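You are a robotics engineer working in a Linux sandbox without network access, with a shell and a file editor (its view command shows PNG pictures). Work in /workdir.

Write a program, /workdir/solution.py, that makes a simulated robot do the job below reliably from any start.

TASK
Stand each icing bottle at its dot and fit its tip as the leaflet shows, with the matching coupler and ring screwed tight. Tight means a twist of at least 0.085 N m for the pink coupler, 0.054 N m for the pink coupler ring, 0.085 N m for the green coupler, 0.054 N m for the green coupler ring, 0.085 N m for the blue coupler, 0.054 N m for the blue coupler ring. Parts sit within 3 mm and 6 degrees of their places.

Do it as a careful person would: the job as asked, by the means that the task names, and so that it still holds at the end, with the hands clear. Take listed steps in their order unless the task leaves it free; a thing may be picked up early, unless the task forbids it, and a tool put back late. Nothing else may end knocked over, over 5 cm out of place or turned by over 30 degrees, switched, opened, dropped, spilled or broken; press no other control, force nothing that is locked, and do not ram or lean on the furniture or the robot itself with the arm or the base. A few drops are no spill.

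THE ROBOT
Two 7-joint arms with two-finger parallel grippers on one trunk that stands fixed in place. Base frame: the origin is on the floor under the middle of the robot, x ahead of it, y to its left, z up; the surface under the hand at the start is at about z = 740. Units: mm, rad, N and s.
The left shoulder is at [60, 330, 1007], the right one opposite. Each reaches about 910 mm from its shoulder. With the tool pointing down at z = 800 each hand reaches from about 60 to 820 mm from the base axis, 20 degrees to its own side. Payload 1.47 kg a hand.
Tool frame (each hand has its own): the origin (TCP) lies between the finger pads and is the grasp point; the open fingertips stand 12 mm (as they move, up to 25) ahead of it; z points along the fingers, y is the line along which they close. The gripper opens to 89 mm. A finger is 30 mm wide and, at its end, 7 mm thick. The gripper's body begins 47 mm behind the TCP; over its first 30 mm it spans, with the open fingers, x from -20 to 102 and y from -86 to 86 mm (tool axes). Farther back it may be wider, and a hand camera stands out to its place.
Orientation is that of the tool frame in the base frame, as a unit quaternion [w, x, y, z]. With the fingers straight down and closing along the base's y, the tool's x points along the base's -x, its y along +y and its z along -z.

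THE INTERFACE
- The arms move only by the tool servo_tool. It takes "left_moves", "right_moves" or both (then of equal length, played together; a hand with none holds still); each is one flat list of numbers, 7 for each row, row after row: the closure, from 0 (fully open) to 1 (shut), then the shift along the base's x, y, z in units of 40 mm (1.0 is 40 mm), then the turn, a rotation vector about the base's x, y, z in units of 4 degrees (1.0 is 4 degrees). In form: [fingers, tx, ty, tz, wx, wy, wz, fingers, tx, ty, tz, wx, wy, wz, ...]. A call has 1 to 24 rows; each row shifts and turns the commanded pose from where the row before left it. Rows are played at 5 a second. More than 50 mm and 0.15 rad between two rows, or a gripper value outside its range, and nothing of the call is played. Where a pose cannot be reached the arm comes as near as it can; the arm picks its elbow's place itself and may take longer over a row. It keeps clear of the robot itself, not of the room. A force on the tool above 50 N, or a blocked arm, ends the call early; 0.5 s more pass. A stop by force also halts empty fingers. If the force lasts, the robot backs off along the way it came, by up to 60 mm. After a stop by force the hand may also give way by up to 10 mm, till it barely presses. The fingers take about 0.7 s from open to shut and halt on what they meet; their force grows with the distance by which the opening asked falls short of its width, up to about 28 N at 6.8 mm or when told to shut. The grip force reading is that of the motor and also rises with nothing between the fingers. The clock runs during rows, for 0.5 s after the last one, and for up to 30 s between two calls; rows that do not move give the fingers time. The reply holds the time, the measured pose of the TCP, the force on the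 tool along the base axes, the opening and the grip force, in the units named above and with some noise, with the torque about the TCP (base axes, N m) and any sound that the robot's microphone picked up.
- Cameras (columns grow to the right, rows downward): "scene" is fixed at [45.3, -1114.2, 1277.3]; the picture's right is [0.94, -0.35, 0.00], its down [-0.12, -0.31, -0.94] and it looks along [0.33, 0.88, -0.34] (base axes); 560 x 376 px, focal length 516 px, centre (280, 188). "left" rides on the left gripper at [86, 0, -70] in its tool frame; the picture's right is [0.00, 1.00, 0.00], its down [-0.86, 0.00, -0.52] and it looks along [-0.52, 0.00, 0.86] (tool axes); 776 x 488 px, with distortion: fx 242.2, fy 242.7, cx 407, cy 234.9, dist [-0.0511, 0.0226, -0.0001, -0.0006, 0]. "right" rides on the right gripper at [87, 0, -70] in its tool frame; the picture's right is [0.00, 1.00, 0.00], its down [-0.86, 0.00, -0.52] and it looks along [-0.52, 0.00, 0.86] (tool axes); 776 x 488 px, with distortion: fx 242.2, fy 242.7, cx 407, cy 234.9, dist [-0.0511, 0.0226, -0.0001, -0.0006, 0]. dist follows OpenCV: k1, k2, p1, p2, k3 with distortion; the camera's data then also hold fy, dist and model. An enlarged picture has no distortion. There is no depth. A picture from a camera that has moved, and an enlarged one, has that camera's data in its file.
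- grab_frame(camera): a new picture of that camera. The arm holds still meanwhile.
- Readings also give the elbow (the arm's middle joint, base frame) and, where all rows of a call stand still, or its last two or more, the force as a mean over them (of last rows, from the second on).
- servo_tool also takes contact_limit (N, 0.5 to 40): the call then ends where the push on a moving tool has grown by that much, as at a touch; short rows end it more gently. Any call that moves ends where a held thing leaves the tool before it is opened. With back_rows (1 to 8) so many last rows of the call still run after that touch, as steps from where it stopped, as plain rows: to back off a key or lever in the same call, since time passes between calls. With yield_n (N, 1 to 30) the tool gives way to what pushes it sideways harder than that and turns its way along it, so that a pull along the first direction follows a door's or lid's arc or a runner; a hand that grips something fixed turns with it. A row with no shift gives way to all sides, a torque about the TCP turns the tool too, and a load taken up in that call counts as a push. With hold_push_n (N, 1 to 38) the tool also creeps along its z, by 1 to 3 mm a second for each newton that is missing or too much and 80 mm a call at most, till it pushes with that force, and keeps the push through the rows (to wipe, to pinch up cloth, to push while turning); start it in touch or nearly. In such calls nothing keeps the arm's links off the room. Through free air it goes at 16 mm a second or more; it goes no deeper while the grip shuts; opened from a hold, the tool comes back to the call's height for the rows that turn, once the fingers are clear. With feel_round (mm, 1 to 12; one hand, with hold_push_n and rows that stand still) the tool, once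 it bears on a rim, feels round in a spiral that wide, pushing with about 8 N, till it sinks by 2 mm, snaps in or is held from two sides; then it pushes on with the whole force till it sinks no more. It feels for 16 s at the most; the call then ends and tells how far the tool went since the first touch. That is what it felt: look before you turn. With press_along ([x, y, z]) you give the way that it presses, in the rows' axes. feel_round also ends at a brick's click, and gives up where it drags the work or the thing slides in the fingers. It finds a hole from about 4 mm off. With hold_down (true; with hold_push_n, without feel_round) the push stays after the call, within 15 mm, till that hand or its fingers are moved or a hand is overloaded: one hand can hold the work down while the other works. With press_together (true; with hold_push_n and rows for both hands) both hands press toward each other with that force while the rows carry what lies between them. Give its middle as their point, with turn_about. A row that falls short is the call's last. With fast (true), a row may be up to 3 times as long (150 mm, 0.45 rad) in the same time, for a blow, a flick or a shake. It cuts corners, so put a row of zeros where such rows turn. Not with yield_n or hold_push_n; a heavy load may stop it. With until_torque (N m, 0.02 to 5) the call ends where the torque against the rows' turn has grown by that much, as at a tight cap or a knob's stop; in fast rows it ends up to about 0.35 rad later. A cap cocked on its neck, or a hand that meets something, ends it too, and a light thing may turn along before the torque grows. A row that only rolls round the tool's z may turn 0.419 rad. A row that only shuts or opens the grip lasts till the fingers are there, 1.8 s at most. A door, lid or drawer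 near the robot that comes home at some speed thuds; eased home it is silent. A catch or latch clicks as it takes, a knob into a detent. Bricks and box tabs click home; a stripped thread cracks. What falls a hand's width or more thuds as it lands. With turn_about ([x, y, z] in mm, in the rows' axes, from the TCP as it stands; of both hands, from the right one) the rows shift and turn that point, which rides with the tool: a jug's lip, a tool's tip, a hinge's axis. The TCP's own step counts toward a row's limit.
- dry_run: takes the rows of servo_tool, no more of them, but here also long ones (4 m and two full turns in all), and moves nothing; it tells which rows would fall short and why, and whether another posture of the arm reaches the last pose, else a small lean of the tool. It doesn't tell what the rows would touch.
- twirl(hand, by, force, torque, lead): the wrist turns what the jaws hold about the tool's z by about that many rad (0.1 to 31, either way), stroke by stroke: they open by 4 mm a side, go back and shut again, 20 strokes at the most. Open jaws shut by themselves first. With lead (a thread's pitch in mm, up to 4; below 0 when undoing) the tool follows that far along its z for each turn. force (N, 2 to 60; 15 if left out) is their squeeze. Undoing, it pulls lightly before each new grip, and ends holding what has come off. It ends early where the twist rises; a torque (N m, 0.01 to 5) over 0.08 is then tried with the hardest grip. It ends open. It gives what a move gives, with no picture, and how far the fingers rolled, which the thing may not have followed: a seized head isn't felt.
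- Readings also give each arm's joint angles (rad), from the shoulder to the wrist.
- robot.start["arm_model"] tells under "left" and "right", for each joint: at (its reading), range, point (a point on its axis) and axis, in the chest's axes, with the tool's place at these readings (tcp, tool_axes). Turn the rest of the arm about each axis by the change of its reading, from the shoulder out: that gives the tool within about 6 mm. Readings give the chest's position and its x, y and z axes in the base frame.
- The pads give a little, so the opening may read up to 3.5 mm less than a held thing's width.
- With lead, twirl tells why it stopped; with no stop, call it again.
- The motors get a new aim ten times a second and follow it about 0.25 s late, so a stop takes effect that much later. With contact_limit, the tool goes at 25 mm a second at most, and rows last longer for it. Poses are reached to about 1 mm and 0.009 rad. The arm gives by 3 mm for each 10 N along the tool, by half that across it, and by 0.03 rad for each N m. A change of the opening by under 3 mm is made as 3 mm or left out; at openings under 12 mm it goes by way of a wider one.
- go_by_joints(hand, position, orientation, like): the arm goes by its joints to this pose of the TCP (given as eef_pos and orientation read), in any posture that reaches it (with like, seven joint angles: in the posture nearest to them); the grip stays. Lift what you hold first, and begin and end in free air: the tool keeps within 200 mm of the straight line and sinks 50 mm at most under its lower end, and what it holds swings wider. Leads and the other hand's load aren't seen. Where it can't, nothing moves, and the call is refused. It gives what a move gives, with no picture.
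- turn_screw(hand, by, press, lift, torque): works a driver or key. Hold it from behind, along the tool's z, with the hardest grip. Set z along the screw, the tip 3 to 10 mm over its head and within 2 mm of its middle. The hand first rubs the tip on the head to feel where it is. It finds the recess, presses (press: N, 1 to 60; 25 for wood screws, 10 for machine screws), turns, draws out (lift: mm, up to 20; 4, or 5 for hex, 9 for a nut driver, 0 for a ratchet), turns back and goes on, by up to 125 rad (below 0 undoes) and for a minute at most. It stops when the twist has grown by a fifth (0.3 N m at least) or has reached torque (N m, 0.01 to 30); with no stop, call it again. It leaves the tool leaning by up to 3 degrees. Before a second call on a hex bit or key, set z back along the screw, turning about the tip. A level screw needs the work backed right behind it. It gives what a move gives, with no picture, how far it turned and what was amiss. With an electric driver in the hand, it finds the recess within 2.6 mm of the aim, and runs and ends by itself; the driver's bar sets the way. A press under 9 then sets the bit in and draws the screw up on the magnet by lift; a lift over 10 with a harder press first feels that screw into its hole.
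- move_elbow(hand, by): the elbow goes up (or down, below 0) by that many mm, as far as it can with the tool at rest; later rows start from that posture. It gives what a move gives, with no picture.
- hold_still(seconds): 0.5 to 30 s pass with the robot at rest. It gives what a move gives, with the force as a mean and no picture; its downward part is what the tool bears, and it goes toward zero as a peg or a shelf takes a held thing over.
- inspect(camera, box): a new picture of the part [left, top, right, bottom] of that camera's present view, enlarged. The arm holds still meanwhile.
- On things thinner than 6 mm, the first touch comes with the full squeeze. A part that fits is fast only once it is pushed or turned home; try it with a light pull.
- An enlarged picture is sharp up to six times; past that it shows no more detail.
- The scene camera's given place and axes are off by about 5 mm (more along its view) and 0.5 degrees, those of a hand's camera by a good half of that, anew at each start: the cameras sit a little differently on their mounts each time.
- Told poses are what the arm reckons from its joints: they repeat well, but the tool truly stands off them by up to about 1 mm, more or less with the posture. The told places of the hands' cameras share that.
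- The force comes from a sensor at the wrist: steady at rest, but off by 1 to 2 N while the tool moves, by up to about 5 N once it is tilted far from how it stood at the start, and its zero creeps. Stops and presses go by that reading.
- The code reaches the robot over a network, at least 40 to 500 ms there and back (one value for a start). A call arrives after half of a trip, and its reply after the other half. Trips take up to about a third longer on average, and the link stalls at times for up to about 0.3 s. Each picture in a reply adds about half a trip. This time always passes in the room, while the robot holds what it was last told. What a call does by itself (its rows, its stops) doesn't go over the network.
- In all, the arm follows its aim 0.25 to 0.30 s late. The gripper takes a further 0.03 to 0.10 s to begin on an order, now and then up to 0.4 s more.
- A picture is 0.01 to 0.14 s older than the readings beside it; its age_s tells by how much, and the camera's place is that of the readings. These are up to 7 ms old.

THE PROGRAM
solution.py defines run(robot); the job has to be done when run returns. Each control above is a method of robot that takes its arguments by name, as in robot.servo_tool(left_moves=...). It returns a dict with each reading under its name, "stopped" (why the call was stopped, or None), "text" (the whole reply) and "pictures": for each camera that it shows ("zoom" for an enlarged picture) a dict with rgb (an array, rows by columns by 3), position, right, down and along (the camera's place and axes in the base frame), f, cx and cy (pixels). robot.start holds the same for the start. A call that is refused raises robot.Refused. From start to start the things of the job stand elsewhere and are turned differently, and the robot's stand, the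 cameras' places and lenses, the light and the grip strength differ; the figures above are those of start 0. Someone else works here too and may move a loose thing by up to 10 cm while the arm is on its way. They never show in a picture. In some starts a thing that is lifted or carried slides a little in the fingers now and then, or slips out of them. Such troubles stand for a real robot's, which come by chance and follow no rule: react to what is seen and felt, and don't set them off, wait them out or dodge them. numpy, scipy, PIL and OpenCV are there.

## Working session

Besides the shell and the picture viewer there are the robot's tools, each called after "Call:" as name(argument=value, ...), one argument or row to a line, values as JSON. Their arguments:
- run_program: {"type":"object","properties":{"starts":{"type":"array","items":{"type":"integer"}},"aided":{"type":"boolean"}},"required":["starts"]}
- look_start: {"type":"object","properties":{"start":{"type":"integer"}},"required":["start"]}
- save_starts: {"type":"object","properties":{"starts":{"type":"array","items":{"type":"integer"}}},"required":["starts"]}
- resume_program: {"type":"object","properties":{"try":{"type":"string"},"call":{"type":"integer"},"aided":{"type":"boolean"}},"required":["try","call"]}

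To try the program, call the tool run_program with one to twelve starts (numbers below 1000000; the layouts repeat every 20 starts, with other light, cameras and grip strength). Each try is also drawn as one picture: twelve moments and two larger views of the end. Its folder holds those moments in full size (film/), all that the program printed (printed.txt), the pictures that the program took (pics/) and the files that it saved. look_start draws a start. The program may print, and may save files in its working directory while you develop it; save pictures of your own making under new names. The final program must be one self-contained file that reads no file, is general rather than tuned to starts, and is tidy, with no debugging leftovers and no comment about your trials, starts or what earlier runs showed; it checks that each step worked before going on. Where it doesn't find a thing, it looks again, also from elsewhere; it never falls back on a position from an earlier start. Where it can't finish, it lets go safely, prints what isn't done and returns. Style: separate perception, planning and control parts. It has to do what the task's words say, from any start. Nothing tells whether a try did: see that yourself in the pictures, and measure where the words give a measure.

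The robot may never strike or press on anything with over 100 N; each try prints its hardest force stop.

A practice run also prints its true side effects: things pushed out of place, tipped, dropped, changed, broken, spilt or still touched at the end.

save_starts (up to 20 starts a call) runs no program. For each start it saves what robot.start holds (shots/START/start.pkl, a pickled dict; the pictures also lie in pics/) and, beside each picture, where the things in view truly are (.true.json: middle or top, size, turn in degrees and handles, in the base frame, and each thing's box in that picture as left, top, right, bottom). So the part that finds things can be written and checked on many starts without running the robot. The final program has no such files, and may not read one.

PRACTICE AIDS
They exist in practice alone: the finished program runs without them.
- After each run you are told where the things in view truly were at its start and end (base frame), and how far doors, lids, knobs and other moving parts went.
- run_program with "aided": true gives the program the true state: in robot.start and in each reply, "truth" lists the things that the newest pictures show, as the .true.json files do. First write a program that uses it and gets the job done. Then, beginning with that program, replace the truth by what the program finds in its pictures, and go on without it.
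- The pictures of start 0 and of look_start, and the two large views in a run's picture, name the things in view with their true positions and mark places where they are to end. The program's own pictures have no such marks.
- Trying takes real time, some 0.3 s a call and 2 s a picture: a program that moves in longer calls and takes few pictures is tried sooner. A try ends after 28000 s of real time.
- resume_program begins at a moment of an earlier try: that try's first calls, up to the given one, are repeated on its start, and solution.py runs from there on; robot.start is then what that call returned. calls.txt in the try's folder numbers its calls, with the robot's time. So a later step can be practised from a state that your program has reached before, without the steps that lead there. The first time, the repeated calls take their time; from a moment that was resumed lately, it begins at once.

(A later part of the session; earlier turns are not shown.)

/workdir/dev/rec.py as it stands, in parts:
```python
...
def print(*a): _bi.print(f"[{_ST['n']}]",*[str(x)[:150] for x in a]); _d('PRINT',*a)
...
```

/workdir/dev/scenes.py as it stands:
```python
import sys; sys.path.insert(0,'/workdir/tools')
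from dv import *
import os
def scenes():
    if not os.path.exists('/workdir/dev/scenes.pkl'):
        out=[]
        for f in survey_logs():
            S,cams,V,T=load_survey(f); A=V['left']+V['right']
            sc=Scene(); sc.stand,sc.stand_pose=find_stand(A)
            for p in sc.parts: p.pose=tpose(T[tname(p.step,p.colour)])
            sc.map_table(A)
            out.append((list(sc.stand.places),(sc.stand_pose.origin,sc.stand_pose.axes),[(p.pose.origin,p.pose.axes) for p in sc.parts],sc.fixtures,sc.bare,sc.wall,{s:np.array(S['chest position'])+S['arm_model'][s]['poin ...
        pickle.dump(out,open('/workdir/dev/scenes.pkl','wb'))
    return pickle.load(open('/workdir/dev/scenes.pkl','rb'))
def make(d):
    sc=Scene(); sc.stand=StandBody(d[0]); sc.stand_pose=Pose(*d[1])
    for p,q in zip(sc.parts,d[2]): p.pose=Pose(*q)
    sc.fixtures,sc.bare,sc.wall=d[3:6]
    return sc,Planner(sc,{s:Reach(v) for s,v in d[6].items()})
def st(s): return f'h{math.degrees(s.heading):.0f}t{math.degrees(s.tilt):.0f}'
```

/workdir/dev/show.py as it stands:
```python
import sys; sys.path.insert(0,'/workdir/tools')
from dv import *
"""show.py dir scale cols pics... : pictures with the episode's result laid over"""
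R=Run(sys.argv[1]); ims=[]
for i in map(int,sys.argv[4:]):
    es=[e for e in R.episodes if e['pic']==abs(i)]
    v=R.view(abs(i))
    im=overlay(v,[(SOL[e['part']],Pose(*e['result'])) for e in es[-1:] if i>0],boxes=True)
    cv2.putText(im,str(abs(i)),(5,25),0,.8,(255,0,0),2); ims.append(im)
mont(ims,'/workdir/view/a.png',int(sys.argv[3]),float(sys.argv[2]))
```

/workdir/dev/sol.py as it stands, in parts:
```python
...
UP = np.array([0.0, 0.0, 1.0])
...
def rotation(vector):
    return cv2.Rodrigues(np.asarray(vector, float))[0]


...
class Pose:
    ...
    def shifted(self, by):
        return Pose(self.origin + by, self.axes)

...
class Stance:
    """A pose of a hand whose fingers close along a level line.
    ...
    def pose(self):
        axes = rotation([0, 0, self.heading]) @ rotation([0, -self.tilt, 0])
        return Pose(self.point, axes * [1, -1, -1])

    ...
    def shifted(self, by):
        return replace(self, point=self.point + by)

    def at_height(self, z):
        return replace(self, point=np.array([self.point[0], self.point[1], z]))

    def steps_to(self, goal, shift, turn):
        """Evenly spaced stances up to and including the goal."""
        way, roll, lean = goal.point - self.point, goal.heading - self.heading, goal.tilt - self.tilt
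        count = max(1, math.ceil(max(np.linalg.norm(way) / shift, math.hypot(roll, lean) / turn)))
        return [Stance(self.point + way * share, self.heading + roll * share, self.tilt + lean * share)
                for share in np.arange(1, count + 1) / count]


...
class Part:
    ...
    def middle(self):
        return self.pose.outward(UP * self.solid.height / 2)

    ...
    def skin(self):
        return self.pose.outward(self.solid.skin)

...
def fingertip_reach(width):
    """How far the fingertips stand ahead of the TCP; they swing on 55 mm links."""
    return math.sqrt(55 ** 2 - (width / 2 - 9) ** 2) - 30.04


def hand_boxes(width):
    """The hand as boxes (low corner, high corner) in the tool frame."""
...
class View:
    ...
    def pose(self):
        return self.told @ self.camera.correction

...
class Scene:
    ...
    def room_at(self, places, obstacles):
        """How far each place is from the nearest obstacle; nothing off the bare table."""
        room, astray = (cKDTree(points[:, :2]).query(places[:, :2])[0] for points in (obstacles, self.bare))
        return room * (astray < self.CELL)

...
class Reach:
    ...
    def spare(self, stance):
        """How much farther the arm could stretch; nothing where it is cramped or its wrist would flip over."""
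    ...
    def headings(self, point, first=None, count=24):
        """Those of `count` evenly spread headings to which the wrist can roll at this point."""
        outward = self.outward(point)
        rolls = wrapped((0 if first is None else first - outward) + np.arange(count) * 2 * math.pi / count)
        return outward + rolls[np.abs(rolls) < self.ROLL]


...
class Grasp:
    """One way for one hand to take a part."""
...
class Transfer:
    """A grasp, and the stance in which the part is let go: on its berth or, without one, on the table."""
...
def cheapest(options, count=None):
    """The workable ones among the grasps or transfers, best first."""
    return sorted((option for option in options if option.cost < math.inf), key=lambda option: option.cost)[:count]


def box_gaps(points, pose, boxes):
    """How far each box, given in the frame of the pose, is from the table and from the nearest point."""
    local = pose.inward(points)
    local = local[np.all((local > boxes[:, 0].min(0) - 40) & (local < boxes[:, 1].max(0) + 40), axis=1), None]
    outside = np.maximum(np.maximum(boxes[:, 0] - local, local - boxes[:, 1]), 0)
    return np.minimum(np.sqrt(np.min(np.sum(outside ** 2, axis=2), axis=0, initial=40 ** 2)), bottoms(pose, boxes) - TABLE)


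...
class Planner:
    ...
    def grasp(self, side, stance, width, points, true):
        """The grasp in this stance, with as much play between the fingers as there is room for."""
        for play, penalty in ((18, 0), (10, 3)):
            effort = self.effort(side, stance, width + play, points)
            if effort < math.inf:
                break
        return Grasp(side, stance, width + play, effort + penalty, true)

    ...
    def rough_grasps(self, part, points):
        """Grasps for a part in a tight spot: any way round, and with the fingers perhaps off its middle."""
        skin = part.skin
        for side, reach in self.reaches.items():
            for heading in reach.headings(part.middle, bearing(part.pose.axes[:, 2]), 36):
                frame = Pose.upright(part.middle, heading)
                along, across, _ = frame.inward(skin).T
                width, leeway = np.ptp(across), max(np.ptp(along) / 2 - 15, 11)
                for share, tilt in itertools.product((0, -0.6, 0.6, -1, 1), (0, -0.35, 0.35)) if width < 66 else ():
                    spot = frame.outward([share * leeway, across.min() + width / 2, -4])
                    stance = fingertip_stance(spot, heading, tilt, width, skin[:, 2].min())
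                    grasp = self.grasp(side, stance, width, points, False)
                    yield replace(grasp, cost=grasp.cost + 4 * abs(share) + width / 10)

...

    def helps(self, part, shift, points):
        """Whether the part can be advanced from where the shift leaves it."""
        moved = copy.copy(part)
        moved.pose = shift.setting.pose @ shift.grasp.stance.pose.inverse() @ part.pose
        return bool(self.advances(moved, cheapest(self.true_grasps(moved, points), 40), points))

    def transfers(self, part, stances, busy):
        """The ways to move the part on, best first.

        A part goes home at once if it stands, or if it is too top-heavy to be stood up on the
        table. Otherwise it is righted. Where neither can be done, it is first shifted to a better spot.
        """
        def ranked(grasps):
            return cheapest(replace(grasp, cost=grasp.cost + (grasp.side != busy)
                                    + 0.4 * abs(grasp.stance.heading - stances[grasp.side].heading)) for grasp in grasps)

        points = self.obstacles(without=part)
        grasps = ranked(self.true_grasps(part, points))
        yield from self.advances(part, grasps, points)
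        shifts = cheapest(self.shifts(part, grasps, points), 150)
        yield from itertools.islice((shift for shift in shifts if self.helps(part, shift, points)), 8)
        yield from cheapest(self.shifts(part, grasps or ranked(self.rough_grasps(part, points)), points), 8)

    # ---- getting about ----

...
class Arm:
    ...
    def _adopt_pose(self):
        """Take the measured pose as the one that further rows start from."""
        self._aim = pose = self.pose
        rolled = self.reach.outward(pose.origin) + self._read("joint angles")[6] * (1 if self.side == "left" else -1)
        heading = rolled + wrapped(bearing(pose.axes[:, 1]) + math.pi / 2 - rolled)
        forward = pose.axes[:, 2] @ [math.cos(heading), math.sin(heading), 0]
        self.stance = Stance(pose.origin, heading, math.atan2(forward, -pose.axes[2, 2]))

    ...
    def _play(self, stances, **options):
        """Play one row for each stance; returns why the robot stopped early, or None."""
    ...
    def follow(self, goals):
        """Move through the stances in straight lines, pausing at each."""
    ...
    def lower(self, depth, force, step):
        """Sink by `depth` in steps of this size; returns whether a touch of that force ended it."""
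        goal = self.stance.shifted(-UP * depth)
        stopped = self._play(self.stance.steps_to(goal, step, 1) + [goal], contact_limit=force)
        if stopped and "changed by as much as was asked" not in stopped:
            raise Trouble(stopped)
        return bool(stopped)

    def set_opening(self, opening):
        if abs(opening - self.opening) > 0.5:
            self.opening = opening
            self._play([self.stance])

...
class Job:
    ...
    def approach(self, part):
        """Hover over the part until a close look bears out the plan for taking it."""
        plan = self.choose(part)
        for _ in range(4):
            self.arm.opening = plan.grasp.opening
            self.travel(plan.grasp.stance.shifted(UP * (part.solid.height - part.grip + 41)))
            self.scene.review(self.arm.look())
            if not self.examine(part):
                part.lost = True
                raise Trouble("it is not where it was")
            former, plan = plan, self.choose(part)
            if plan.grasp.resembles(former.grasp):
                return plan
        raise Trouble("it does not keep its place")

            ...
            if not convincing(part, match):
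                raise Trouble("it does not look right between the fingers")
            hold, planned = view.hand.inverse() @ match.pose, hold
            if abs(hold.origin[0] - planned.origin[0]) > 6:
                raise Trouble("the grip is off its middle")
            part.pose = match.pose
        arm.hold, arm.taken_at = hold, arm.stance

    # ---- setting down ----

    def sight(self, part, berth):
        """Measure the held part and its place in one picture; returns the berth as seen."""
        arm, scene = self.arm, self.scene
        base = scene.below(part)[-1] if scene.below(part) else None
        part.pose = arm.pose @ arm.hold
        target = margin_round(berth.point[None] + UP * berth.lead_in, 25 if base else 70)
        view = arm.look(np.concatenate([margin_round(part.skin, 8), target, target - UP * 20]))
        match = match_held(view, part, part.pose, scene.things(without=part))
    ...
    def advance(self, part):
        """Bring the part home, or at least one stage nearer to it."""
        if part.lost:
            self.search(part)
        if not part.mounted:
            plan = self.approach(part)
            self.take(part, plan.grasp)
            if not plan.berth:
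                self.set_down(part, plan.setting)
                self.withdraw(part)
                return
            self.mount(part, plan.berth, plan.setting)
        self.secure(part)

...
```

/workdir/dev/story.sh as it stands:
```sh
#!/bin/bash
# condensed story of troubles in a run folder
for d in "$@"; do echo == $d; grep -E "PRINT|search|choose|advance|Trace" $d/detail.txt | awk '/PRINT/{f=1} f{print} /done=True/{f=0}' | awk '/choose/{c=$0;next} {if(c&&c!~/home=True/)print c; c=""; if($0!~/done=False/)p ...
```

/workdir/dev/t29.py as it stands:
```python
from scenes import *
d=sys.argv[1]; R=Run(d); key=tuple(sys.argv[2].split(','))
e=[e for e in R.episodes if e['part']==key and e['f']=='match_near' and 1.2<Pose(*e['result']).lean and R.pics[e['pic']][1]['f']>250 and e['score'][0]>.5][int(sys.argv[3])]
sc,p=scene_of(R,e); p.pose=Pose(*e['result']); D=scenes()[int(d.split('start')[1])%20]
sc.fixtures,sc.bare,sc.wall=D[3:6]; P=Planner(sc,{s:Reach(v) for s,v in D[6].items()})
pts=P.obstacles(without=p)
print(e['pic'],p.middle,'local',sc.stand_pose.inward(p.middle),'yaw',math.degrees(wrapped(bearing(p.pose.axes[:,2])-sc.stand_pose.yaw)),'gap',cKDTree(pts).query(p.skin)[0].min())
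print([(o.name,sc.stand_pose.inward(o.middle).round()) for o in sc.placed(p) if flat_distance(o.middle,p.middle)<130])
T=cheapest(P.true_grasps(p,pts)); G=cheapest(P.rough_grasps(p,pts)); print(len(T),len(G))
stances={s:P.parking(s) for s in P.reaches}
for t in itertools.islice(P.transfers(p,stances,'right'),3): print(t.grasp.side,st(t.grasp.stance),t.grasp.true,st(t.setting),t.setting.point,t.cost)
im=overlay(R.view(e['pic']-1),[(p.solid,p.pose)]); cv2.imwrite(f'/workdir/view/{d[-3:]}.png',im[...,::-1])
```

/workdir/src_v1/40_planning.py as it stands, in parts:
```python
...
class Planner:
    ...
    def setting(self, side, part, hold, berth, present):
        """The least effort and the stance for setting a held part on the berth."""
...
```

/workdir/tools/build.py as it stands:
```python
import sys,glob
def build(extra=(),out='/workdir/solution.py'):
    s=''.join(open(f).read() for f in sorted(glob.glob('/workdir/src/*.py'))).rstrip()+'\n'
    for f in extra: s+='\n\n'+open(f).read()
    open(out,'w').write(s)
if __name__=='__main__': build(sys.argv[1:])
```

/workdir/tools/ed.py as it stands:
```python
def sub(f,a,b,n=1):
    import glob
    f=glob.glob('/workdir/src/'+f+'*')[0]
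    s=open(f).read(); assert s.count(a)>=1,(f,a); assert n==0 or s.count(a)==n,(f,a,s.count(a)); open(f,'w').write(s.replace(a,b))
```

View /workdir/view/a.png

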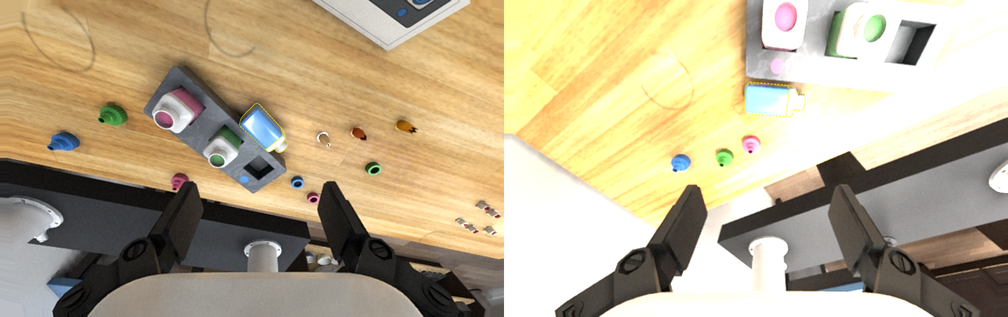

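```bash
cd /workdir && sed -i 's/^_PLAN=.*/_PLAN=dict(bottle=0,coupler=0,tip=3,ring=3)/; s/mode=r.choice(\[0,1,2\]) if part.paint!=.steel. else 0/mode=r.choice([0,0,1,2])/' dev/drop.py && python tools/build.py dev/rec.py dev/drop.py && (cd dev; nohup python t25.py 2 150 > ../view/t25.txt 2>&1 &)
```

```text
(no output)
```

Call:
run_program(
  starts=[440,443,446,451],
  aided=true,
)

```text
start 440: the program ran to its end; ended at 1159 s after 645 calls; force stops 0; side effects: none; picture: runs/023_start440/film.png
truly, at the start (base frame, mm): icing bottle stand middle [465.0, 36.0, 758.0], turned -171.0 degrees; pink icing bottle middle [444.0, 271.0, 787.0], turned 48.0 degrees; gold star tip middle [539.0, -212.0, 757.0], turned 66.0 degrees; green icing bottle middle [502.0, 526.0, 787.0], turned 127.0 degrees; copper leaf tip middle [574.0, -85.0, 757.0], turned 49.0 degrees; blue icing bottle middle [583.0, 301.0, 787.0], turned 54.0 degrees; steel round tip middle [665.0, -212.0, 757.0], turned -40.0 degrees; pink coupler middle [471.0, 351.0, 757.0], turned -120.0 degrees; pink coupler ring middle [504.0, -145.0, 746.0], turned -36.0 degrees; green coupler middle [400.0, 350.0, 757.0], turned 53.0 degrees; green coupler ring middle [481.0, -365.0, 746.0], turned -165.0 degrees; blue coupler middle [306.0, 414.0, 757.0], turned 109.0 degrees; blue coupler ring middle [394.0, -121.0, 746.0], turned -103.0 degrees; icing bottle leaflet middle [768.0, 108.0, 873.0], turned -89.0 degrees
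truly, at the end (base frame, mm): icing bottle stand middle [465.0, 36.0, 758.0], turned -171.0 degrees; pink icing bottle middle [550.0, 39.0, 793.0], turned 6.0 degrees; gold star tip middle [551.0, 39.0, 870.0], turned 66.0 degrees; green icing bottle middle [466.0, 26.0, 793.0], turned 97.0 degrees; copper leaf tip middle [466.0, 26.0, 870.0], turned 80.0 degrees; blue icing bottle middle [382.0, 13.0, 793.0], turned 98.0 degrees; steel round tip middle [383.0, 13.0, 870.0], turned 44.0 degrees; pink coupler middle [550.0, 39.0, 846.0], turned -126.0 degrees; pink coupler ring middle [550.0, 39.0, 852.0], turned 94.0 degrees; green coupler middle [466.0, 26.0, 846.0], turned 56.0 degrees; green coupler ring middle [466.0, 26.0, 852.0], turned -125.0 degrees; blue coupler middle [382.0, 13.0, 846.0], turned 149.0 degrees; letter a type middle [382.0, -635.0, 749.0], turned -5.0 degrees; letter o type middle [452.0, -625.0, 749.0], turned -70.0 degrees; icing bottle leaflet middle [768.0, 108.0, 873.0], turned -89.0 degrees; cookie stamp holder middle [487.0, -875.0, 754.0], turned -90.0 degrees
[202] gold tip: DEV DROP 0
[256] copper tip: DEV DROP 1
[308] steel tip: DEV DROP 0
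[356] pink ring: DEV DROP 2
[412] green ring: DEV DROP 2
[531] blue ring: DEV DROP 0
[598] blue ring: it is not to be seen
[608] blue ring: neither hand can take it
[613] blue ring: neither hand can take it
[617] blue ring: neither hand can take it
[621] blue ring: neither hand can take it
[625] blue ring: neither hand can take it
[629] blue ring: neither hand can take it
[633] blue ring: neither hand can take it
[637] blue ring: neither hand can take it
[645] Not done: blue ring
calls 645 time 1147

start 443: the program ran to its end; ended at 1290 s after 639 calls; force stops 0; side effects: none; picture: runs/023_start443/film.png
truly, at the start (base frame, mm): icing bottle stand middle [537.0, -103.0, 758.0], turned -88.0 degrees; pink icing bottle middle [540.0, 89.0, 787.0], turned 150.0 degrees; gold star tip middle [697.0, -398.0, 757.0], turned 143.0 degrees; green icing bottle middle [618.0, 201.0, 787.0], turned -15.0 degrees; copper leaf tip middle [529.0, -348.0, 757.0], turned 31.0 degrees; blue icing bottle middle [666.0, -37.0, 787.0], turned 72.0 degrees; steel round tip middle [494.0, -285.0, 757.0], turned 157.0 degrees; pink coupler middle [414.0, 43.0, 757.0], turned 144.0 degrees; pink coupler ring middle [359.0, -384.0, 746.0], turned -130.0 degrees; green coupler middle [475.0, 159.0, 757.0], turned -42.0 degrees; green coupler ring middle [495.0, -416.0, 746.0], turned 112.0 degrees; blue coupler middle [415.0, 347.0, 757.0], turned -52.0 degrees; blue coupler ring middle [452.0, -171.0, 746.0], turned -1.0 degrees
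truly, at the end (base frame, mm): icing bottle stand middle [537.0, -103.0, 758.0], turned -88.0 degrees; pink icing bottle middle [544.0, -18.0, 793.0], turned 90.0 degrees; gold star tip middle [544.0, -18.0, 870.0], turned 136.0 degrees; green icing bottle middle [547.0, -103.0, 793.0], turned -90.0 degrees; copper leaf tip middle [548.0, -103.0, 870.0], turned 29.0 degrees; blue icing bottle middle [550.0, -187.0, 793.0], turned 91.0 degrees; steel round tip middle [550.0, -187.0, 870.0], turned -153.0 degrees; pink coupler middle [544.0, -18.0, 846.0], turned 144.0 degrees; pink coupler ring middle [544.0, -18.0, 852.0], turned -126.0 degrees; green coupler middle [547.0, -103.0, 846.0], turned -91.0 degrees; green coupler ring middle [547.0, -103.0, 852.0], turned 159.0 degrees; blue coupler middle [550.0, -187.0, 846.0], turned -58.0 degrees; blue coupler ring middle [550.0, -187.0, 852.0], turned -123.0 degrees; icing bottle leaflet middle [825.0, 43.0, 873.0], turned -86.0 degrees
[138] green coupler: the fingers did not close on it
[232] gold tip: DEV DROP 2
[286] copper tip: DEV DROP 1
[342] steel tip: DEV DROP 0
[395] pink ring: DEV DROP 1
[453] green ring: DEV DROP 0
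[578] blue ring: DEV DROP 2
[639] All three bottles are fitted.
calls 639 time 1289

start 446: the program ran to its end; ended at 1696 s after 759 calls; force stops 0; side effects: none; picture: runs/023_start446/film.png
truly, at the start (base frame, mm): icing bottle stand middle [486.0, -131.0, 758.0], turned 0.0 degrees; pink icing bottle middle [673.0, 179.0, 787.0], turned -118.0 degrees; gold star tip middle [501.0, -335.0, 757.0], turned 22.0 degrees; green icing bottle middle [542.0, 275.0, 787.0], turned -3.0 degrees; copper leaf tip middle [608.0, -255.0, 757.0], turned 93.0 degrees; blue icing bottle middle [539.0, 80.0, 787.0], turned -37.0 degrees; steel round tip middle [560.0, -312.0, 757.0], turned -75.0 degrees; pink coupler middle [444.0, 60.0, 757.0], turned -130.0 degrees; pink coupler ring middle [425.0, -378.0, 746.0], turned 177.0 degrees; green coupler middle [318.0, 190.0, 757.0], turned -25.0 degrees; green coupler ring middle [350.0, -466.0, 746.0], turned -117.0 degrees; blue coupler middle [432.0, 334.0, 757.0], turned -40.0 degrees; blue coupler ring middle [438.0, -224.0, 746.0], turned 80.0 degrees; icing bottle leaflet middle [777.0, -155.0, 873.0], turned -89.0 degrees
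truly, at the end (base frame, mm): icing bottle stand middle [486.0, -131.0, 758.0], turned 0.0 degrees; pink icing bottle middle [401.0, -121.0, 793.0], turned 178.0 degrees; gold star tip middle [401.0, -121.0, 870.0], turned -133.0 degrees; green icing bottle middle [486.0, -121.0, 793.0], turned -2.0 degrees; copper leaf tip middle [486.0, -120.0, 870.0], turned -175.0 degrees; blue icing bottle middle [571.0, -121.0, 793.0], turned -92.0 degrees; steel round tip middle [571.0, -121.0, 870.0], turned 138.0 degrees; pink coupler middle [401.0, -121.0, 846.0], turned -116.0 degrees; pink coupler ring middle [401.0, -121.0, 852.0], turned 9.0 degrees; green coupler middle [486.0, -121.0, 846.0], turned 58.0 degrees; green coupler ring middle [486.0, -121.0, 852.0], turned -3.0 degrees; blue coupler middle [571.0, -121.0, 846.0], turned -35.0 degrees; blue coupler ring middle [571.0, -121.0, 852.0], turned -39.0 degrees; icing bottle leaflet middle [777.0, -155.0, 873.0], turned -89.0 degrees
[133] green coupler: stopped in row 13 (right hand): the held thing left the tool; the commanded pose is now the measured one
[230] blue coupler: stopped in row 9 (left hand): the held thing left the tool; the commanded pose is now the measured one
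[291] gold tip: DEV DROP 0
[372] copper tip: DEV DROP 0
[425] steel tip: DEV DROP 0
[506] pink ring: DEV DROP 0
[581] green ring: DEV DROP 0
[669] blue ring: DEV DROP 0
[759] All three bottles are fitted.
calls 759 time 1694

start 451: the program ran to its end; ended at 1173 s after 608 calls; force stops 0; side effects: none; picture: runs/023_start451/film.png
truly, at the start (base frame, mm): icing bottle stand middle [443.0, -61.0, 758.0], turned 14.0 degrees; pink icing bottle middle [528.0, 238.0, 787.0], turned 132.0 degrees; gold star tip middle [552.0, -381.0, 757.0], turned 162.0 degrees; green icing bottle middle [406.0, 406.0, 787.0], turned 109.0 degrees; copper leaf tip middle [545.0, -210.0, 757.0], turned -58.0 degrees; blue icing bottle middle [559.0, 119.0, 787.0], turned 114.0 degrees; steel round tip middle [574.0, -290.0, 757.0], turned 127.0 degrees; pink coupler middle [359.0, 103.0, 757.0], turned 65.0 degrees; pink coupler ring middle [301.0, -302.0, 746.0], turned 55.0 degrees; green coupler middle [434.0, 60.0, 757.0], turned 161.0 degrees; green coupler ring middle [345.0, -411.0, 746.0], turned -28.0 degrees; blue coupler middle [316.0, 250.0, 757.0], turned -155.0 degrees; blue coupler ring middle [304.0, -185.0, 746.0], turned -4.0 degrees; icing bottle leaflet middle [767.0, -88.0, 873.0], turned -91.0 degrees
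truly, at the end (base frame, mm): icing bottle stand middle [443.0, -61.0, 758.0], turned 14.0 degrees; pink icing bottle middle [358.0, -72.0, 793.0], turned 102.0 degrees; gold star tip middle [358.0, -72.0, 870.0], turned 158.0 degrees; green icing bottle middle [440.0, -52.0, 793.0], turned 102.0 degrees; copper leaf tip middle [406.0, -132.0, 748.0], turned -55.0 degrees; blue icing bottle middle [523.0, -31.0, 793.0], turned 102.0 degrees; steel round tip middle [523.0, -31.0, 870.0], turned 108.0 degrees; pink coupler middle [358.0, -72.0, 846.0], turned 61.0 degrees; pink coupler ring middle [358.0, -72.0, 852.0], turned 80.0 degrees; green coupler middle [440.0, -52.0, 846.0], turned 135.0 degrees; green coupler ring middle [345.0, -411.0, 746.0], turned -28.0 degrees; blue coupler middle [523.0, -31.0, 846.0], turned -160.0 degrees; blue coupler ring middle [523.0, -31.0, 852.0], turned 7.0 degrees; icing bottle leaflet middle [767.0, -88.0, 873.0], turned -91.0 degrees
[191] gold tip: DEV DROP 1
[244] copper tip: DEV DROP 2
[256] copper tip: neither hand can take it
[261] copper tip: neither hand can take it
[265] copper tip: neither hand can take it
[269] copper tip: neither hand can take it
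[273] copper tip: neither hand can take it
[277] copper tip: neither hand can take it
[281] copper tip: neither hand can take it
[285] copper tip: neither hand can take it
[289] copper tip: neither hand can take it
[310] steel tip: DEV DROP 2
[384] pink ring: DEV DROP 2
[475] blue ring: DEV DROP 0
[608] Not done: copper tip, green ring
calls 608 time 1171
```

```bash
cd /workdir && bash dev/story.sh runs/023_start440 runs/023_start451 | cut -c1-125; cat view/t25.txt
```

```text
== runs/023_start440
[202] gold tip: DEV DROP 0
[214] search gold tip [ 612 -255 748] lean 101 truth [[612, -255, 748], 100] 
[239] advance gold tip done=True 
[256] copper tip: DEV DROP 1
[269] search copper tip [542 -53 757. ] lean 0 truth [[542, -53, 757], 0] 
[291] advance copper tip done=True 
[308] steel tip: DEV DROP 0
[320] search steel tip [614 -89 757. ] lean 0 truth [[614, -89, 757], 0] 
[340] advance steel tip done=True 
[356] pink ring: DEV DROP 2
[368] search pink ring [588 -80 746] lean 0 truth [[588, -80, 746], 0] 
[395] advance pink ring done=True 
[412] green ring: DEV DROP 2
[427] search green ring [510 -47 746] lean 180 truth [[510, -48, 746], 180] 
[432] choose green ring right [510 -49 769] h-73 t-15 o48 true=True -> [ 520 -231 769] h-78 t-15 c17 
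[447] search green ring [ 519 -229 746] lean 180 truth [[520, -230, 746], 180] 
[452] choose green ring right [ 516 -240 768] h72 t60 o48 true=True -> [ 526 -209 770] h72 t-30 c26 
[466] search green ring [ 520 -229 754] lean 90 truth [[521, -229, 755], 90] 
[471] choose green ring right [ 517 -239 771] h72 t60 o48 true=True -> [ 524 -217 768] h72 t-8 c25 
[487] search green ring [ 520 -227 746] lean 0 truth [[521, -227, 746], 0] 
[514] advance green ring done=True 
[531] blue ring: DEV DROP 0
[598] blue ring: it is not to be seen
[608] search blue ring [702 83 754] lean 90 truth [[168, 46, 52], 0] 
[608] blue ring: neither hand can take it
[645] Not done: blue ring
== runs/023_start451
[191] gold tip: DEV DROP 1
[203] search gold tip [ 320 -256 757. ] lean 0 truth [[320, -257, 757], 0] 
[227] advance gold tip done=True 
[244] copper tip: DEV DROP 2
[256] search copper tip [ 406 -131. 747] lean 101 truth [[406, -132, 748], 101] 
[256] copper tip: neither hand can take it
[310] steel tip: DEV DROP 2
[322] search steel tip [ 363 -302 747] lean 106 truth [[363, -302, 747], 106] 
[327] choose steel tip right [ 367 -299 767] h36 t0 o36 true=True -> [ 515 -188 767] h17 t0 c13 
[340] search steel tip [ 509 -187 747] lean 106 truth [[509, -187, 747], 106] 
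[365] advance steel tip done=True 
[384] pink ring: DEV DROP 2
[397] search pink ring [ 519 -104 754] lean 90 truth [[519, -105, 755], 90] 
[402] choose pink ring right [ 523. -117 770] h-75 t-20 o49 true=False -> [ 514. -202 770] h-73 t-20 c28 
[416] search pink ring [ 500 -193 754] lean 90 truth [[500, -193, 755], 90] 
[422] choose pink ring right [ 499 -189 774] h-81 t30 o48 true=True -> [ 502. -204 770] h-81 t-15 c28 
[436] search pink ring [ 501 -199. 746] lean 0 truth [[502, -199, 746], 0] 
[459] advance pink ring done=True 
[475] blue ring: DEV DROP 0
[489] search blue ring [ 356 -167 746] lean 180 truth [[357, -167, 746], 180] 
[494] choose blue ring right [ 357 -169. 769] h-76 t-15 o48 true=True -> [ 530 -271 769] h-83 t-15 c19 
[510] search blue ring [ 529 -270 746] lean 180 truth [[529, -271, 746], 180] 
[515] choose blue ring right [ 530 -266 771] h67 t-30 o48 true=True -> [ 519 -293 767] h67 t60 c26 
[533] search blue ring [ 543 -245 746] lean 180 truth [[544, -245, 746], 180] 
[538] choose blue ring right [ 545 -241 771] h70 t-30 o48 true=True -> [ 535 -267. 769] h70 t50 c29 
[555] search blue ring [ 544 -249 754] lean 90 truth [[545, -250, 755], 90] 
[560] choose blue ring right [ 545 -246 774] h73 t-30 o48 true=True -> [ 539 -265 770] h73 t38 c26 
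[576] search blue ring [ 540 -257 746] lean 0 truth [[541, -257, 746], 0] 
[603] advance blue ring done=True 
[608] Not done: copper tip, green ring
L9 blue ring [ 416. -298.] lean180 gap13 ['Sr', 'Rr60>-30/90', 'Rr60>-8/22', 'Hr0>0'] True 6.8
L10 pink bottle [525. 248.] lean90 gap6 ['NOPLAN', "local [-322.   86.] yaw 103 true 0 rough 0 near [('green bottle', 57)] fix 166"] False 0.4
L9 pink coupler [402. -56.] lean121 gap4 ['Pr', 'Sl', 'Rr60>-19/42', 'Hr0>0'] True 2.4
L11 pink ring [ 287. -157.] lean180 gap3 ['Sr', 'Rr60>-30/90', 'Rr60>-8/22', 'Hr0>0'] True 12.8
L8 steel tip [ 642. -262.] lean106 gap4 ['NOPLAN', 'local [ 55. 231.] yaw -34 true 0 rough 0 near [] fix 13'] False 0.8
L8 blue coupler [459. -34.] lean121 gap4 ['Pr', 'Sr', 'Rl60>-19/42', 'Hr0>0'] True 2.3
L4 green ring [477.   3.] lean180 gap8 ['Sl', 'Rl60>-30/90', 'Rl45>0/45', 'Hl0>0'] True 8.6
L6 copper tip [ 629. -136.] lean0 gap4 ['NOPLAN', "local [144.  -5.] yaw 0 true 0 rough 0 near [('blue bottle', 61), ('blue coupler', 61)] fix 61"] False 2.0
L13 green bottle [383. 248.] lean90 gap5 ['Pl', 'Sl', 'Rl-15>61/14', 'Hr0>0'] True 0.8
L12 pink bottle [778. 211.] lean90 gap3 ['NOPLAN', 'local [ 71. 281.] yaw -152 true 0 rough 0 near [] fix 42'] False 0.1
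L11 blue ring [ 448. -133.] lean90 gap6 ['Pr', 'Rl45>0/45', 'Hr0>0'] True 10.5
L7 copper tip [594.   3.] lean0 gap7 ['NOPLAN', "local [-85.  66.] yaw 125 true 0 rough 0 near [('pink bottle', 56), ('pink coupler', 56), ('gold tip', 56)] fix 96"] False 3.1
L17 pink bottle [720.   1.] lean90 gap3 ['NOPLAN', 'local [-137.  222.] yaw -29 true 0 rough 0 near [] fix 2'] False 0.2
L16 pink coupler [583.  96.] lean121 gap4 ['Pl', 'Sl', 'Rr-30>49/42', 'Hr0>0'] True 2.3
L7 green bottle [574. 112.] lean90 gap11 ['NOPLAN', 'local [-163.  -13.] yaw 90 true 0 rough 0 near [] fix 116'] False 0.5
L19 pink bottle [500. 141.] lean90 gap5 ['NOPLAN', 'local [91. 81.] yaw -10 true 0 rough 0 near [] fix 300'] False 0.5
L6 blue ring [672. -86.] lean180 gap8 ['Pr', 'Rr60>-30/90', 'Rr60>-8/22', 'Hr0>0'] True 1.6
L5 green bottle [488.   6.] lean90 gap12 ['NOPLAN', 'local [  1. -85.] yaw -1 true 0 rough 0 near [] fix 317'] False 0.5
L17 pink bottle [563.  15.] lean90 gap4 ['Pl', 'Sl', 'Rl-15>75/0', 'Hl0>0'] True 0.6
L13 steel tip [523.  70.] lean106 gap4 ['NOPLAN', "local [ 71. -59.] yaw 167 true 0 rough 0 near [('blue bottle', 70), ('blue coupler', 70)] fix 182"] False 3.0
Counter({'SRH': 29, 'H': 29, 'RH': 23, 'PRH': 21, 'SH': 11, 'Nl FAIL': 10, 'RRH': 7, 'PSH': 7, 'PSRH': 5, 'PH': 4, 'SRRH': 3, 'PRRH': 1})
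```

```bash
cd /workdir && grep -B8 -A14 "did not close" runs/023_start443/detail.txt | sed -E "s/ +/ /g" | cut -c1-170; python dev/stats.py "runs/023_start44[36]" | grep -v tip | grep -v ring | cut -c1-170
```

```text
[115 179s] match_near pink bottle pic 30 e0.65 p0.97 s0.70 moved [-1.1 0.4 -0. ] [-0. -0. -0.3] err [-1.6 -0.9 0. ] tilt 0
[121 188s] touch [545.5, -20.3, 863.0] [-0.1, -0.3, 0.6]
[124 241s] twirl 19 12.654 6 the twist at the wrist rose to the torque asked for [544.0, -19.1, 857.6] [0.2, 0.2, -0.3] [-0.01, 0.03, 0.01]
[126 243s] match_seated pink coupler pic 31 e0.66 p0.99 s0.85 moved [ 0.1 0.4 -0.7] [-0. 0. -0.] err [ 0.7 1.3 -0.2] tilt 0
[126 243s] advance pink coupler done=True cpu 1.4
[127 243s] choose green coupler right [474.3 158.9 767.2] h-10 t0 o54 true=True -> [ 546.9 -104. 863.2] h-5 t0 home=True c12.9 cpu 0.3
[130 246s] match_near green coupler pic 33 e0.64 p0.86 s0.87 moved [0.8 1.1 0. ] [0. 0. 0.] err [ 0.2 1.3 -0.5] tilt 0
[131 246s] choose green coupler right [474.9 157.7 767.2] h-10 t0 o54 true=True -> [ 546.9 -104. 863.2] h-5 t0 home=True c12.8 cpu 0.3
[138 258s] PRINT green coupler: the fingers did not close on it
[144 267s] match_seated pink coupler pic 35 e0.64 p0.99 s0.86 moved [ 0. -0.6 -0.5] [ 0. -0. 0.] err [-0.5 -1.6 0. ] tilt 0
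[145 267s] match_seated green bottle pic 36 e0.64 p0.93 s0.82 moved [-0.7 -0.5 -0.5] [ 0. -0. 0.2] err [-0. -1.8 -0.5] tilt 0
[146 267s] match_seated blue bottle pic 37 e0.76 p1.00 s0.77 moved [-0.2 -0.7 -0.4] [-0. 0. -0.5] err [-0.1 -1.8 -0.4] tilt 0
[146 267s] check_stand pink coupler green bottle blue bottle cpu 0.5
[147 267s] choose green coupler right [474.9 157.7 767.2] h155 t0 o54 true=True -> [ 546.9 -104. 863.2] h145 t0 home=True c13.4 cpu 0.3
[150 272s] match_near green coupler pic 39 e0.71 p0.93 s0.58 moved [ 0.2 -0.4 -0. ] [0. 0. 0.] err [-2. -0.6 -0.5] tilt 0
[152 278s] choose green coupler left [552.5 165.6 767.2] h-3 t0 o54 true=True -> [ 546.9 -104. 863.2] h-42 t0 home=True c13.6 cpu 0.3
[155 281s] match_near green coupler pic 41 e0.61 p0.73 s0.86 moved [-1.8 -1.2 -0. ] [0. 0. 0.] err [-0.2 0.1 -0.5] tilt 0
[156 281s] choose green coupler left [550.8 166.9 767.2] h-3 t0 o54 true=True -> [ 546.9 -104. 863.2] h-42 t0 home=True c12.6 cpu 0.3
[164 292s] match_gripped green coupler pic 42 e0.58 p0.85 s0.87 moved [-1. -0.1 0. ] [0. 0. 0.] err [-1.3 -0. 1.5] tilt 0
[166 297s] match_held green coupler pic 43 e0.61 p0.92 s0.87 moved [ 0. -0. -0.] [0. 0. 0.] err [-1.2 -0.5 1.4] tilt 0
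[166 297s] match_near green bottle pic 43 e0.64 p0.87 s0.71 moved [-0.4 -1.1 -0. ] [-0. 0. -0.2] err [-0.5 0.4 0. ] tilt 0
[176 368s] twirl 19 12.723 7 the twist at the wrist rose to the torque asked for [547.5, -102.9, 858.3] [-0.3, 0.3, 0.4] [-0.03, -0.05, 0.0]
[178 370s] match_seated green coupler pic 44 e0.57 p0.97 s0.88 moved [-0.4 -0.9 -1.2] [-0. -0. -0.] err [ 0.5 -0.4 -0.7] tilt 0
runs/023_start443
   [132] moved green coupler [475.0, 159.0, 757.0]->[551.0, 167.0, 757.0] tilt 0 yaw -42.0->-51.0
   [265] slide pink coupler [-7.9  1.7 -8.7] tilt 0->0 z846 touch
   [427] slide pink coupler [-0.7  0.4 -4.8] tilt 0->0 z846 touch
   [555] slide green coupler [-0.6  1.5 -5.6] tilt 0->0 z846 touch
   [617] slide blue coupler [ 1.3  0.7 -5.5] tilt 0->0 z846 touch
runs/023_start446
   [133] DROP green coupler [317.0, 191.0, 758.0]->[536.0, -32.0, 759.0] tilt 100 yaw -25.0->6.0
   [134] moved green coupler [536.0, -32.0, 759.0]->[580.0, -59.0, 754.0] tilt 123 yaw 6.0->91.0
   [179] slide green coupler [ 0.9  0.  -0.2] tilt 122->43 z788 
   [230] DROP blue coupler [432.0, 335.0, 758.0]->[464.0, 228.0, 757.0] tilt 0 yaw -40.0->-36.0
   [484] slide blue coupler [-2.3 -0.   0.8] tilt 0->0 z846 
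   [485] slide blue coupler [-8.9  0.1 -8.9] tilt 0->0 z846 touch
   [559] slide pink coupler [-0.1  0.2 -5.6] tilt 0->0 z846 touch
   [636] slide green coupler [-0.2 -0.  -2.1] tilt 0->0 z846 touch
   [645] slide green coupler [ 0.2 -0.1 -6. ] tilt 0->0 z846 touch
   [746] slide blue coupler [ 0.4 -0.2 -5.1] tilt 0->0 z846 touch
```

```bash
cd /workdir/dev && cat >> t29.py <<'EOF'
import collections
why=collections.Counter(); best=[]
def eff(side,stance,opening,points,rise=115):
    reach=P.reaches[side]; spare=min(reach.spare(stance),reach.spare(stance.shifted(UP*rise)))
    if spare<8: why['reach']+=1; return math.inf
    gaps=box_gaps(points,stance.pose,hand_boxes(opening)); bad=np.flatnonzero(gaps<P.MARGINS)
    best.append((np.sum(np.maximum(P.MARGINS-gaps,0)),side,st(stance),round(opening),{int(b):round(float(gaps[b]),1) for b in bad})); return math.inf
P.effort=eff; list(P.rough_grasps(p,pts)); print(why,len(best))
for b in sorted(best,key=lambda b:b[0])[:8]: print(b)
EOF
python t29.py ../runs/023_start451 tip,green 0; cp ../view/451.png ../view/a.png
```

```text
Traceback (most recent call last):
  File "/workdir/dev/t29.py", line 3, in <module>
    e=[e for e in R.episodes if e['part']==key and e['f']=='match_near' and 1.2<Pose(*e['result']).lean and R.pics[e['pic']][1]['f']>250 and e['score'][0]>.5][int(sys.argv[3])]
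      ~~~~~~~~~~~~~~~~~~~~~~~~~~~~~~~~~~~~~~~~~~~~~~~~~~~~~~~~~~~~~~~~~~~~~~~~~~~~~~~~~~~~~~~~~~~~~~~~~~~~~~~~~~~~~~~~~~~~~~~~~~~~~~~~~~~~~~~~~~~~~~~~~~~~~~~~^^^^^^^^^^^^^^^^^^
IndexError: list index out of range
cp: cannot stat '../view/451.png': No such file or directory
```

View /workdir/view/a.png

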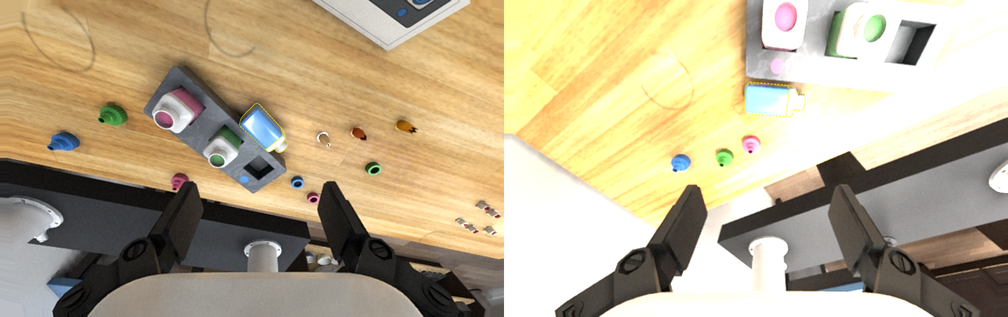

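```bash
cd /workdir/dev && sed -i "s/e\['score'\]\[0\]>.5\]/e['score'][0]>.3]/" t29.py; grep "copper" ../runs/023_start451/detail.txt | sed -E "s/ +/ /g" | cut -c1-150 | sed -n 6,12p; python t29.py ../runs/023_start451 tip,green -1
```

```text
[244 517s] PRINT copper tip: DEV DROP 2
[251 523s] match_seated copper tip pic 63 e0.26 p0.00 s0.83 moved [-0. -2.6 2.1] [ 0.1 -0.2 -90.3] err [ -63.4 -62.7 -119.8] tilt 101
[252 523s] check_stand gold tip green coupler copper tip blue coupler cpu 0.6
[256 531s] match_near copper tip pic 66 e0.48 p0.54 s0.93 moved [ 0.5 -0.3 0. ] [29.5 0.4 6.5] err [ 0.7 -0.8 0.1] tilt 101
[256 531s] match_near copper tip pic 66 e0.38 p0.56 s0.84 moved [ 0.1 -0.1 0. ] [-147.1 55.8 29.1] err [-1.8 -0.4 0.1] tilt 101
[256 531s] search copper tip [ 406.3 -131. 747.9] lean 101 truth [[406.0, -132.0, 748.0], 101] cpu 1.0
[256 531s] PRINT copper tip: neither hand can take it
66 [ 404.19 -132.33  747.9 ] local [-54.38 -59.49   7.9 ] yaw -149.12510914397396 gap 1.330529840297635
[('pink bottle', array([-85.,  10.,  53.])), ('green bottle', array([ 0., 10., 53.])), ('pink coupler', array([-85.,  10., 106.])), ('green coupler', array([ -0.,  10., 106.])), ('gold tip', array([-85.,  10., 130.])), ('blue ring', array([-164.,  -87.,    6.]))]
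0 0
Counter({'reach': 124}) 1676
(np.float64(0.5282099117989465), 'left', 'h-75t-20', 47, {4: 1.0})
(np.float64(0.5282099117989608), 'right', 'h-75t-20', 47, {4: 1.0})
(np.float64(0.7844148161225846), 'left', 'h-75t-20', 55, {4: 0.7})
(np.float64(0.7844148161225988), 'right', 'h-75t-20', 55, {4: 0.7})
(np.float64(2.047712619829305), 'right', 'h95t20', 45, {4: 0.0, 5: 3.5})
(np.float64(2.047712619829312), 'left', 'h-85t-20', 45, {0: 0.0, 1: 3.5})
(np.float64(2.047712619829312), 'right', 'h-85t-20', 45, {0: 0.0, 1: 3.5})
(np.float64(2.0477126198293156), 'left', 'h95t20', 45, {4: 0.0, 5: 3.5})
```

```bash
cd /workdir/dev && python t29.py ../runs/023_start451 tip,green -2; cd ..; python dev/show.py runs/023_start451 0.6 2 65 -66
```

```text
66 [ 406.27 -130.96  747.9 ] local [-52.03 -58.66   7.9 ] yaw 8.782073563262308 gap 2.9529452905450757
[('pink bottle', array([-85.,  10.,  53.])), ('green bottle', array([ 0., 10., 53.])), ('pink coupler', array([-85.,  10., 106.])), ('green coupler', array([ -0.,  10., 106.])), ('gold tip', array([-85.,  10., 130.])), ('blue ring', array([-164.,  -87.,    6.]))]
0 0
Counter({'reach': 126}) 1674
(np.float64(1.864551222718552), 'right', 'h-77t-20', 47, {0: 0.0, 4: 1.1})
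(np.float64(1.864551222718562), 'left', 'h-77t-20', 47, {0: 0.0, 4: 1.1})
(np.float64(1.951164164670228), 'right', 'h-77t-20', 55, {0: 0.0, 4: 1.0})
(np.float64(1.9511641646702422), 'left', 'h-77t-20', 55, {0: 0.0, 4: 1.0})
(np.float64(3.606349651502537), 'left', 'h-67t-20', 54, {4: 0.0, 5: 1.9})
(np.float64(3.606349651502537), 'left', 'h-67t-20', 46, {4: 0.0, 5: 1.9})
(np.float64(3.6063496515025406), 'right', 'h-67t-20', 54, {4: 0.0, 5: 1.9})
(np.float64(3.6063496515025406), 'right', 'h-67t-20', 46, {4: 0.0, 5: 1.9})
```

View /workdir/view/a.png

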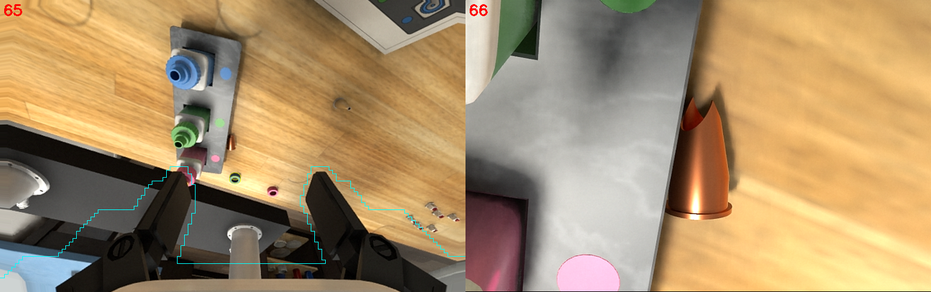

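```bash
cd /workdir && python - <<'EOF'
import sys; sys.path.insert(0,'tools')
from ed import sub
sub('40','''                width, leeway = np.ptp(across), max(np.ptp(along) / 2 - 15, 11)
                for share, tilt in itertools.product((0, -0.6, 0.6, -1, 1), (0, -0.35, 0.35)) if width < 66 else ():
''','''                width, leeway = np.ptp(across), max(np.ptp(along) / 2 - 15, 12.5)
                if width > 66:
                    continue
                for share, tilt in itertools.product((0, -0.7, 0.7, -1, 1), (0, -0.15, 0.15, -0.4, 0.4)):
''')
sub('40','''    def helps(self''','''    def drags(self, part, points):
        """The transfers in which the shut fingers press on a fallen part and draw it into the open."""
        top = np.array([*part.middle[:2], part.skin[:, 2].max() + fingertip_reach(0)])
        for side, reach in self.reaches.items():
            for heading in reach.headings(top):
                start, way = Stance(top, heading), rotation([0, 0, heading])[:, 0] * 55
                room = [self.scene.room_at(part.skin + way * share, points).min() for share in (0, 0.5, 1)]
                if room[0] < room[1] and room[2] > 12:
                    effort = sum(self.effort(side, stance, 0, points) for stance in (start, start.shifted(way)))
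                    yield Transfer(Grasp(side, start, 0, 0, False), start.shifted(way), effort + 300 / room[2])

    def helps(self''')
sub('40','''points)), points), 8)
''','''points)), points), 8)
        yield from () if part.stands else cheapest(self.drags(part, points), 8)
''')
sub('50','''    def set_opening(self''','''    def wipe(self, goal, force):
        """Move to the goal while pressing down with this force."""
        self._play(self.stance.steps_to(goal, 5, 1), hold_push_n=force)
        self._adopt_pose()

    def set_opening(self''')
sub('60','''            self.arm.opening = plan.grasp.opening
''','''            self.arm.opening = max(plan.grasp.opening, part.kind.width + 10)
''')
sub('60','''    # ---- setting down ----
''','''    def drag(self, part, plan):
        """Press on the part with shut fingers and draw it along the table."""
        arm, start = self.arm, plan.grasp.stance
        arm.set_opening(0)
        arm.follow([start.at_height(arm.stance.height), start.shifted(UP * 10)])
        if arm.lower(16, 4, 2):
            arm.wipe(plan.setting.at_height(arm.stance.height), 8)
        arm.follow([arm.stance.shifted(UP * 40)])
        part.pose, part.lost = part.pose.shifted(plan.setting.point - start.point), True

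    # ---- setting down ----
''')
sub('60','''            plan = self.approach(part)
            self.take''','''            plan = self.approach(part)
            if not plan.grasp.opening:
                self.drag(part, plan)
                return
            self.take''')
EOF
cd dev; python t29.py ../runs/023_start451 tip,green -2 | head -6;  python t29.py ../runs/021_start429 bottle,blue 0 | head -6;  python t29.py ../runs/021_start427 bottle,blue 0 | head -6
```

```text
66 [ 406.27 -130.96  747.9 ] local [-52.03 -58.66   7.9 ] yaw 8.782073563262308 gap 2.9529452905450757
[('pink bottle', array([-85.,  10.,  53.])), ('green bottle', array([ 0., 10., 53.])), ('pink coupler', array([-85.,  10., 106.])), ('green coupler', array([ -0.,  10., 106.])), ('gold tip', array([-85.,  10., 130.])), ('blue ring', array([-164.,  -87.,    6.]))]
0 2
right h-77t-9 False h-73t-9 [ 513.29 -203.05  768.28] 28.20086689287446
right h-77t-9 False h-43t-9 [ 519.37 -199.65  768.28] 28.29404714354098
right h-77t-9 False h-13t-9 [ 522.94 -193.67  768.28] 28.33940837097846
30 [ 488.47 -203.64  762.  ] local [40.18 71.8  22.  ] yaw 0.16838035761563577 gap 0.3873128595936981
[('green bottle', array([-0., 10., 53.])), ('steel tip', array([134., 142.,  17.]))]
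0 0
right h-14t0 False h-14t0 [ 541.94 -216.56  808.22] 16.855495112445762
right h1t0 False h1t0 [ 543.46 -202.28  808.22] 18.02028717685341
right h-29t0 False h-29t0 [ 536.77 -229.95  808.22] 18.642253565587133
30 [471.65  84.96 762.  ] local [-81.25 -80.67  22.  ] yaw 1.1800273716262455 gap 8.487123889502525
[('pink bottle', array([-85.,  10.,  53.])), ('green bottle', array([-0., 10., 53.])), ('pink coupler', array([-117., -176.,   18.]))]
0 0
left h-151t0 False h-151t0 [423.65  58.1  808.22] 20.11756906369281
left h-166t0 False h-166t0 [418.33  71.44 808.22] 20.16933986749956
right h75t0 False h75t0 [485.68 138.14 808.22] 21.89699733242374
```

```bash
cd /workdir && sed -i 's/^_PLAN=.*/_PLAN=dict(bottle=1,coupler=1,tip=3,ring=2); _MODES=[0,1,2]; _STOP="coupler"/; s/mode=r.choice(\[0,0,1,2\])/mode=r.choice(_MODES)/' dev/drop.py && cat >> dev/drop.py <<'EOF'
_np=Job.next_part
def _next(s):
    p=_np(s)
    return None if p and p.step==_STOP else p
Job.next_part=_next
EOF
python tools/build.py dev/rec.py dev/drop.py
```

```text
(no output)
```

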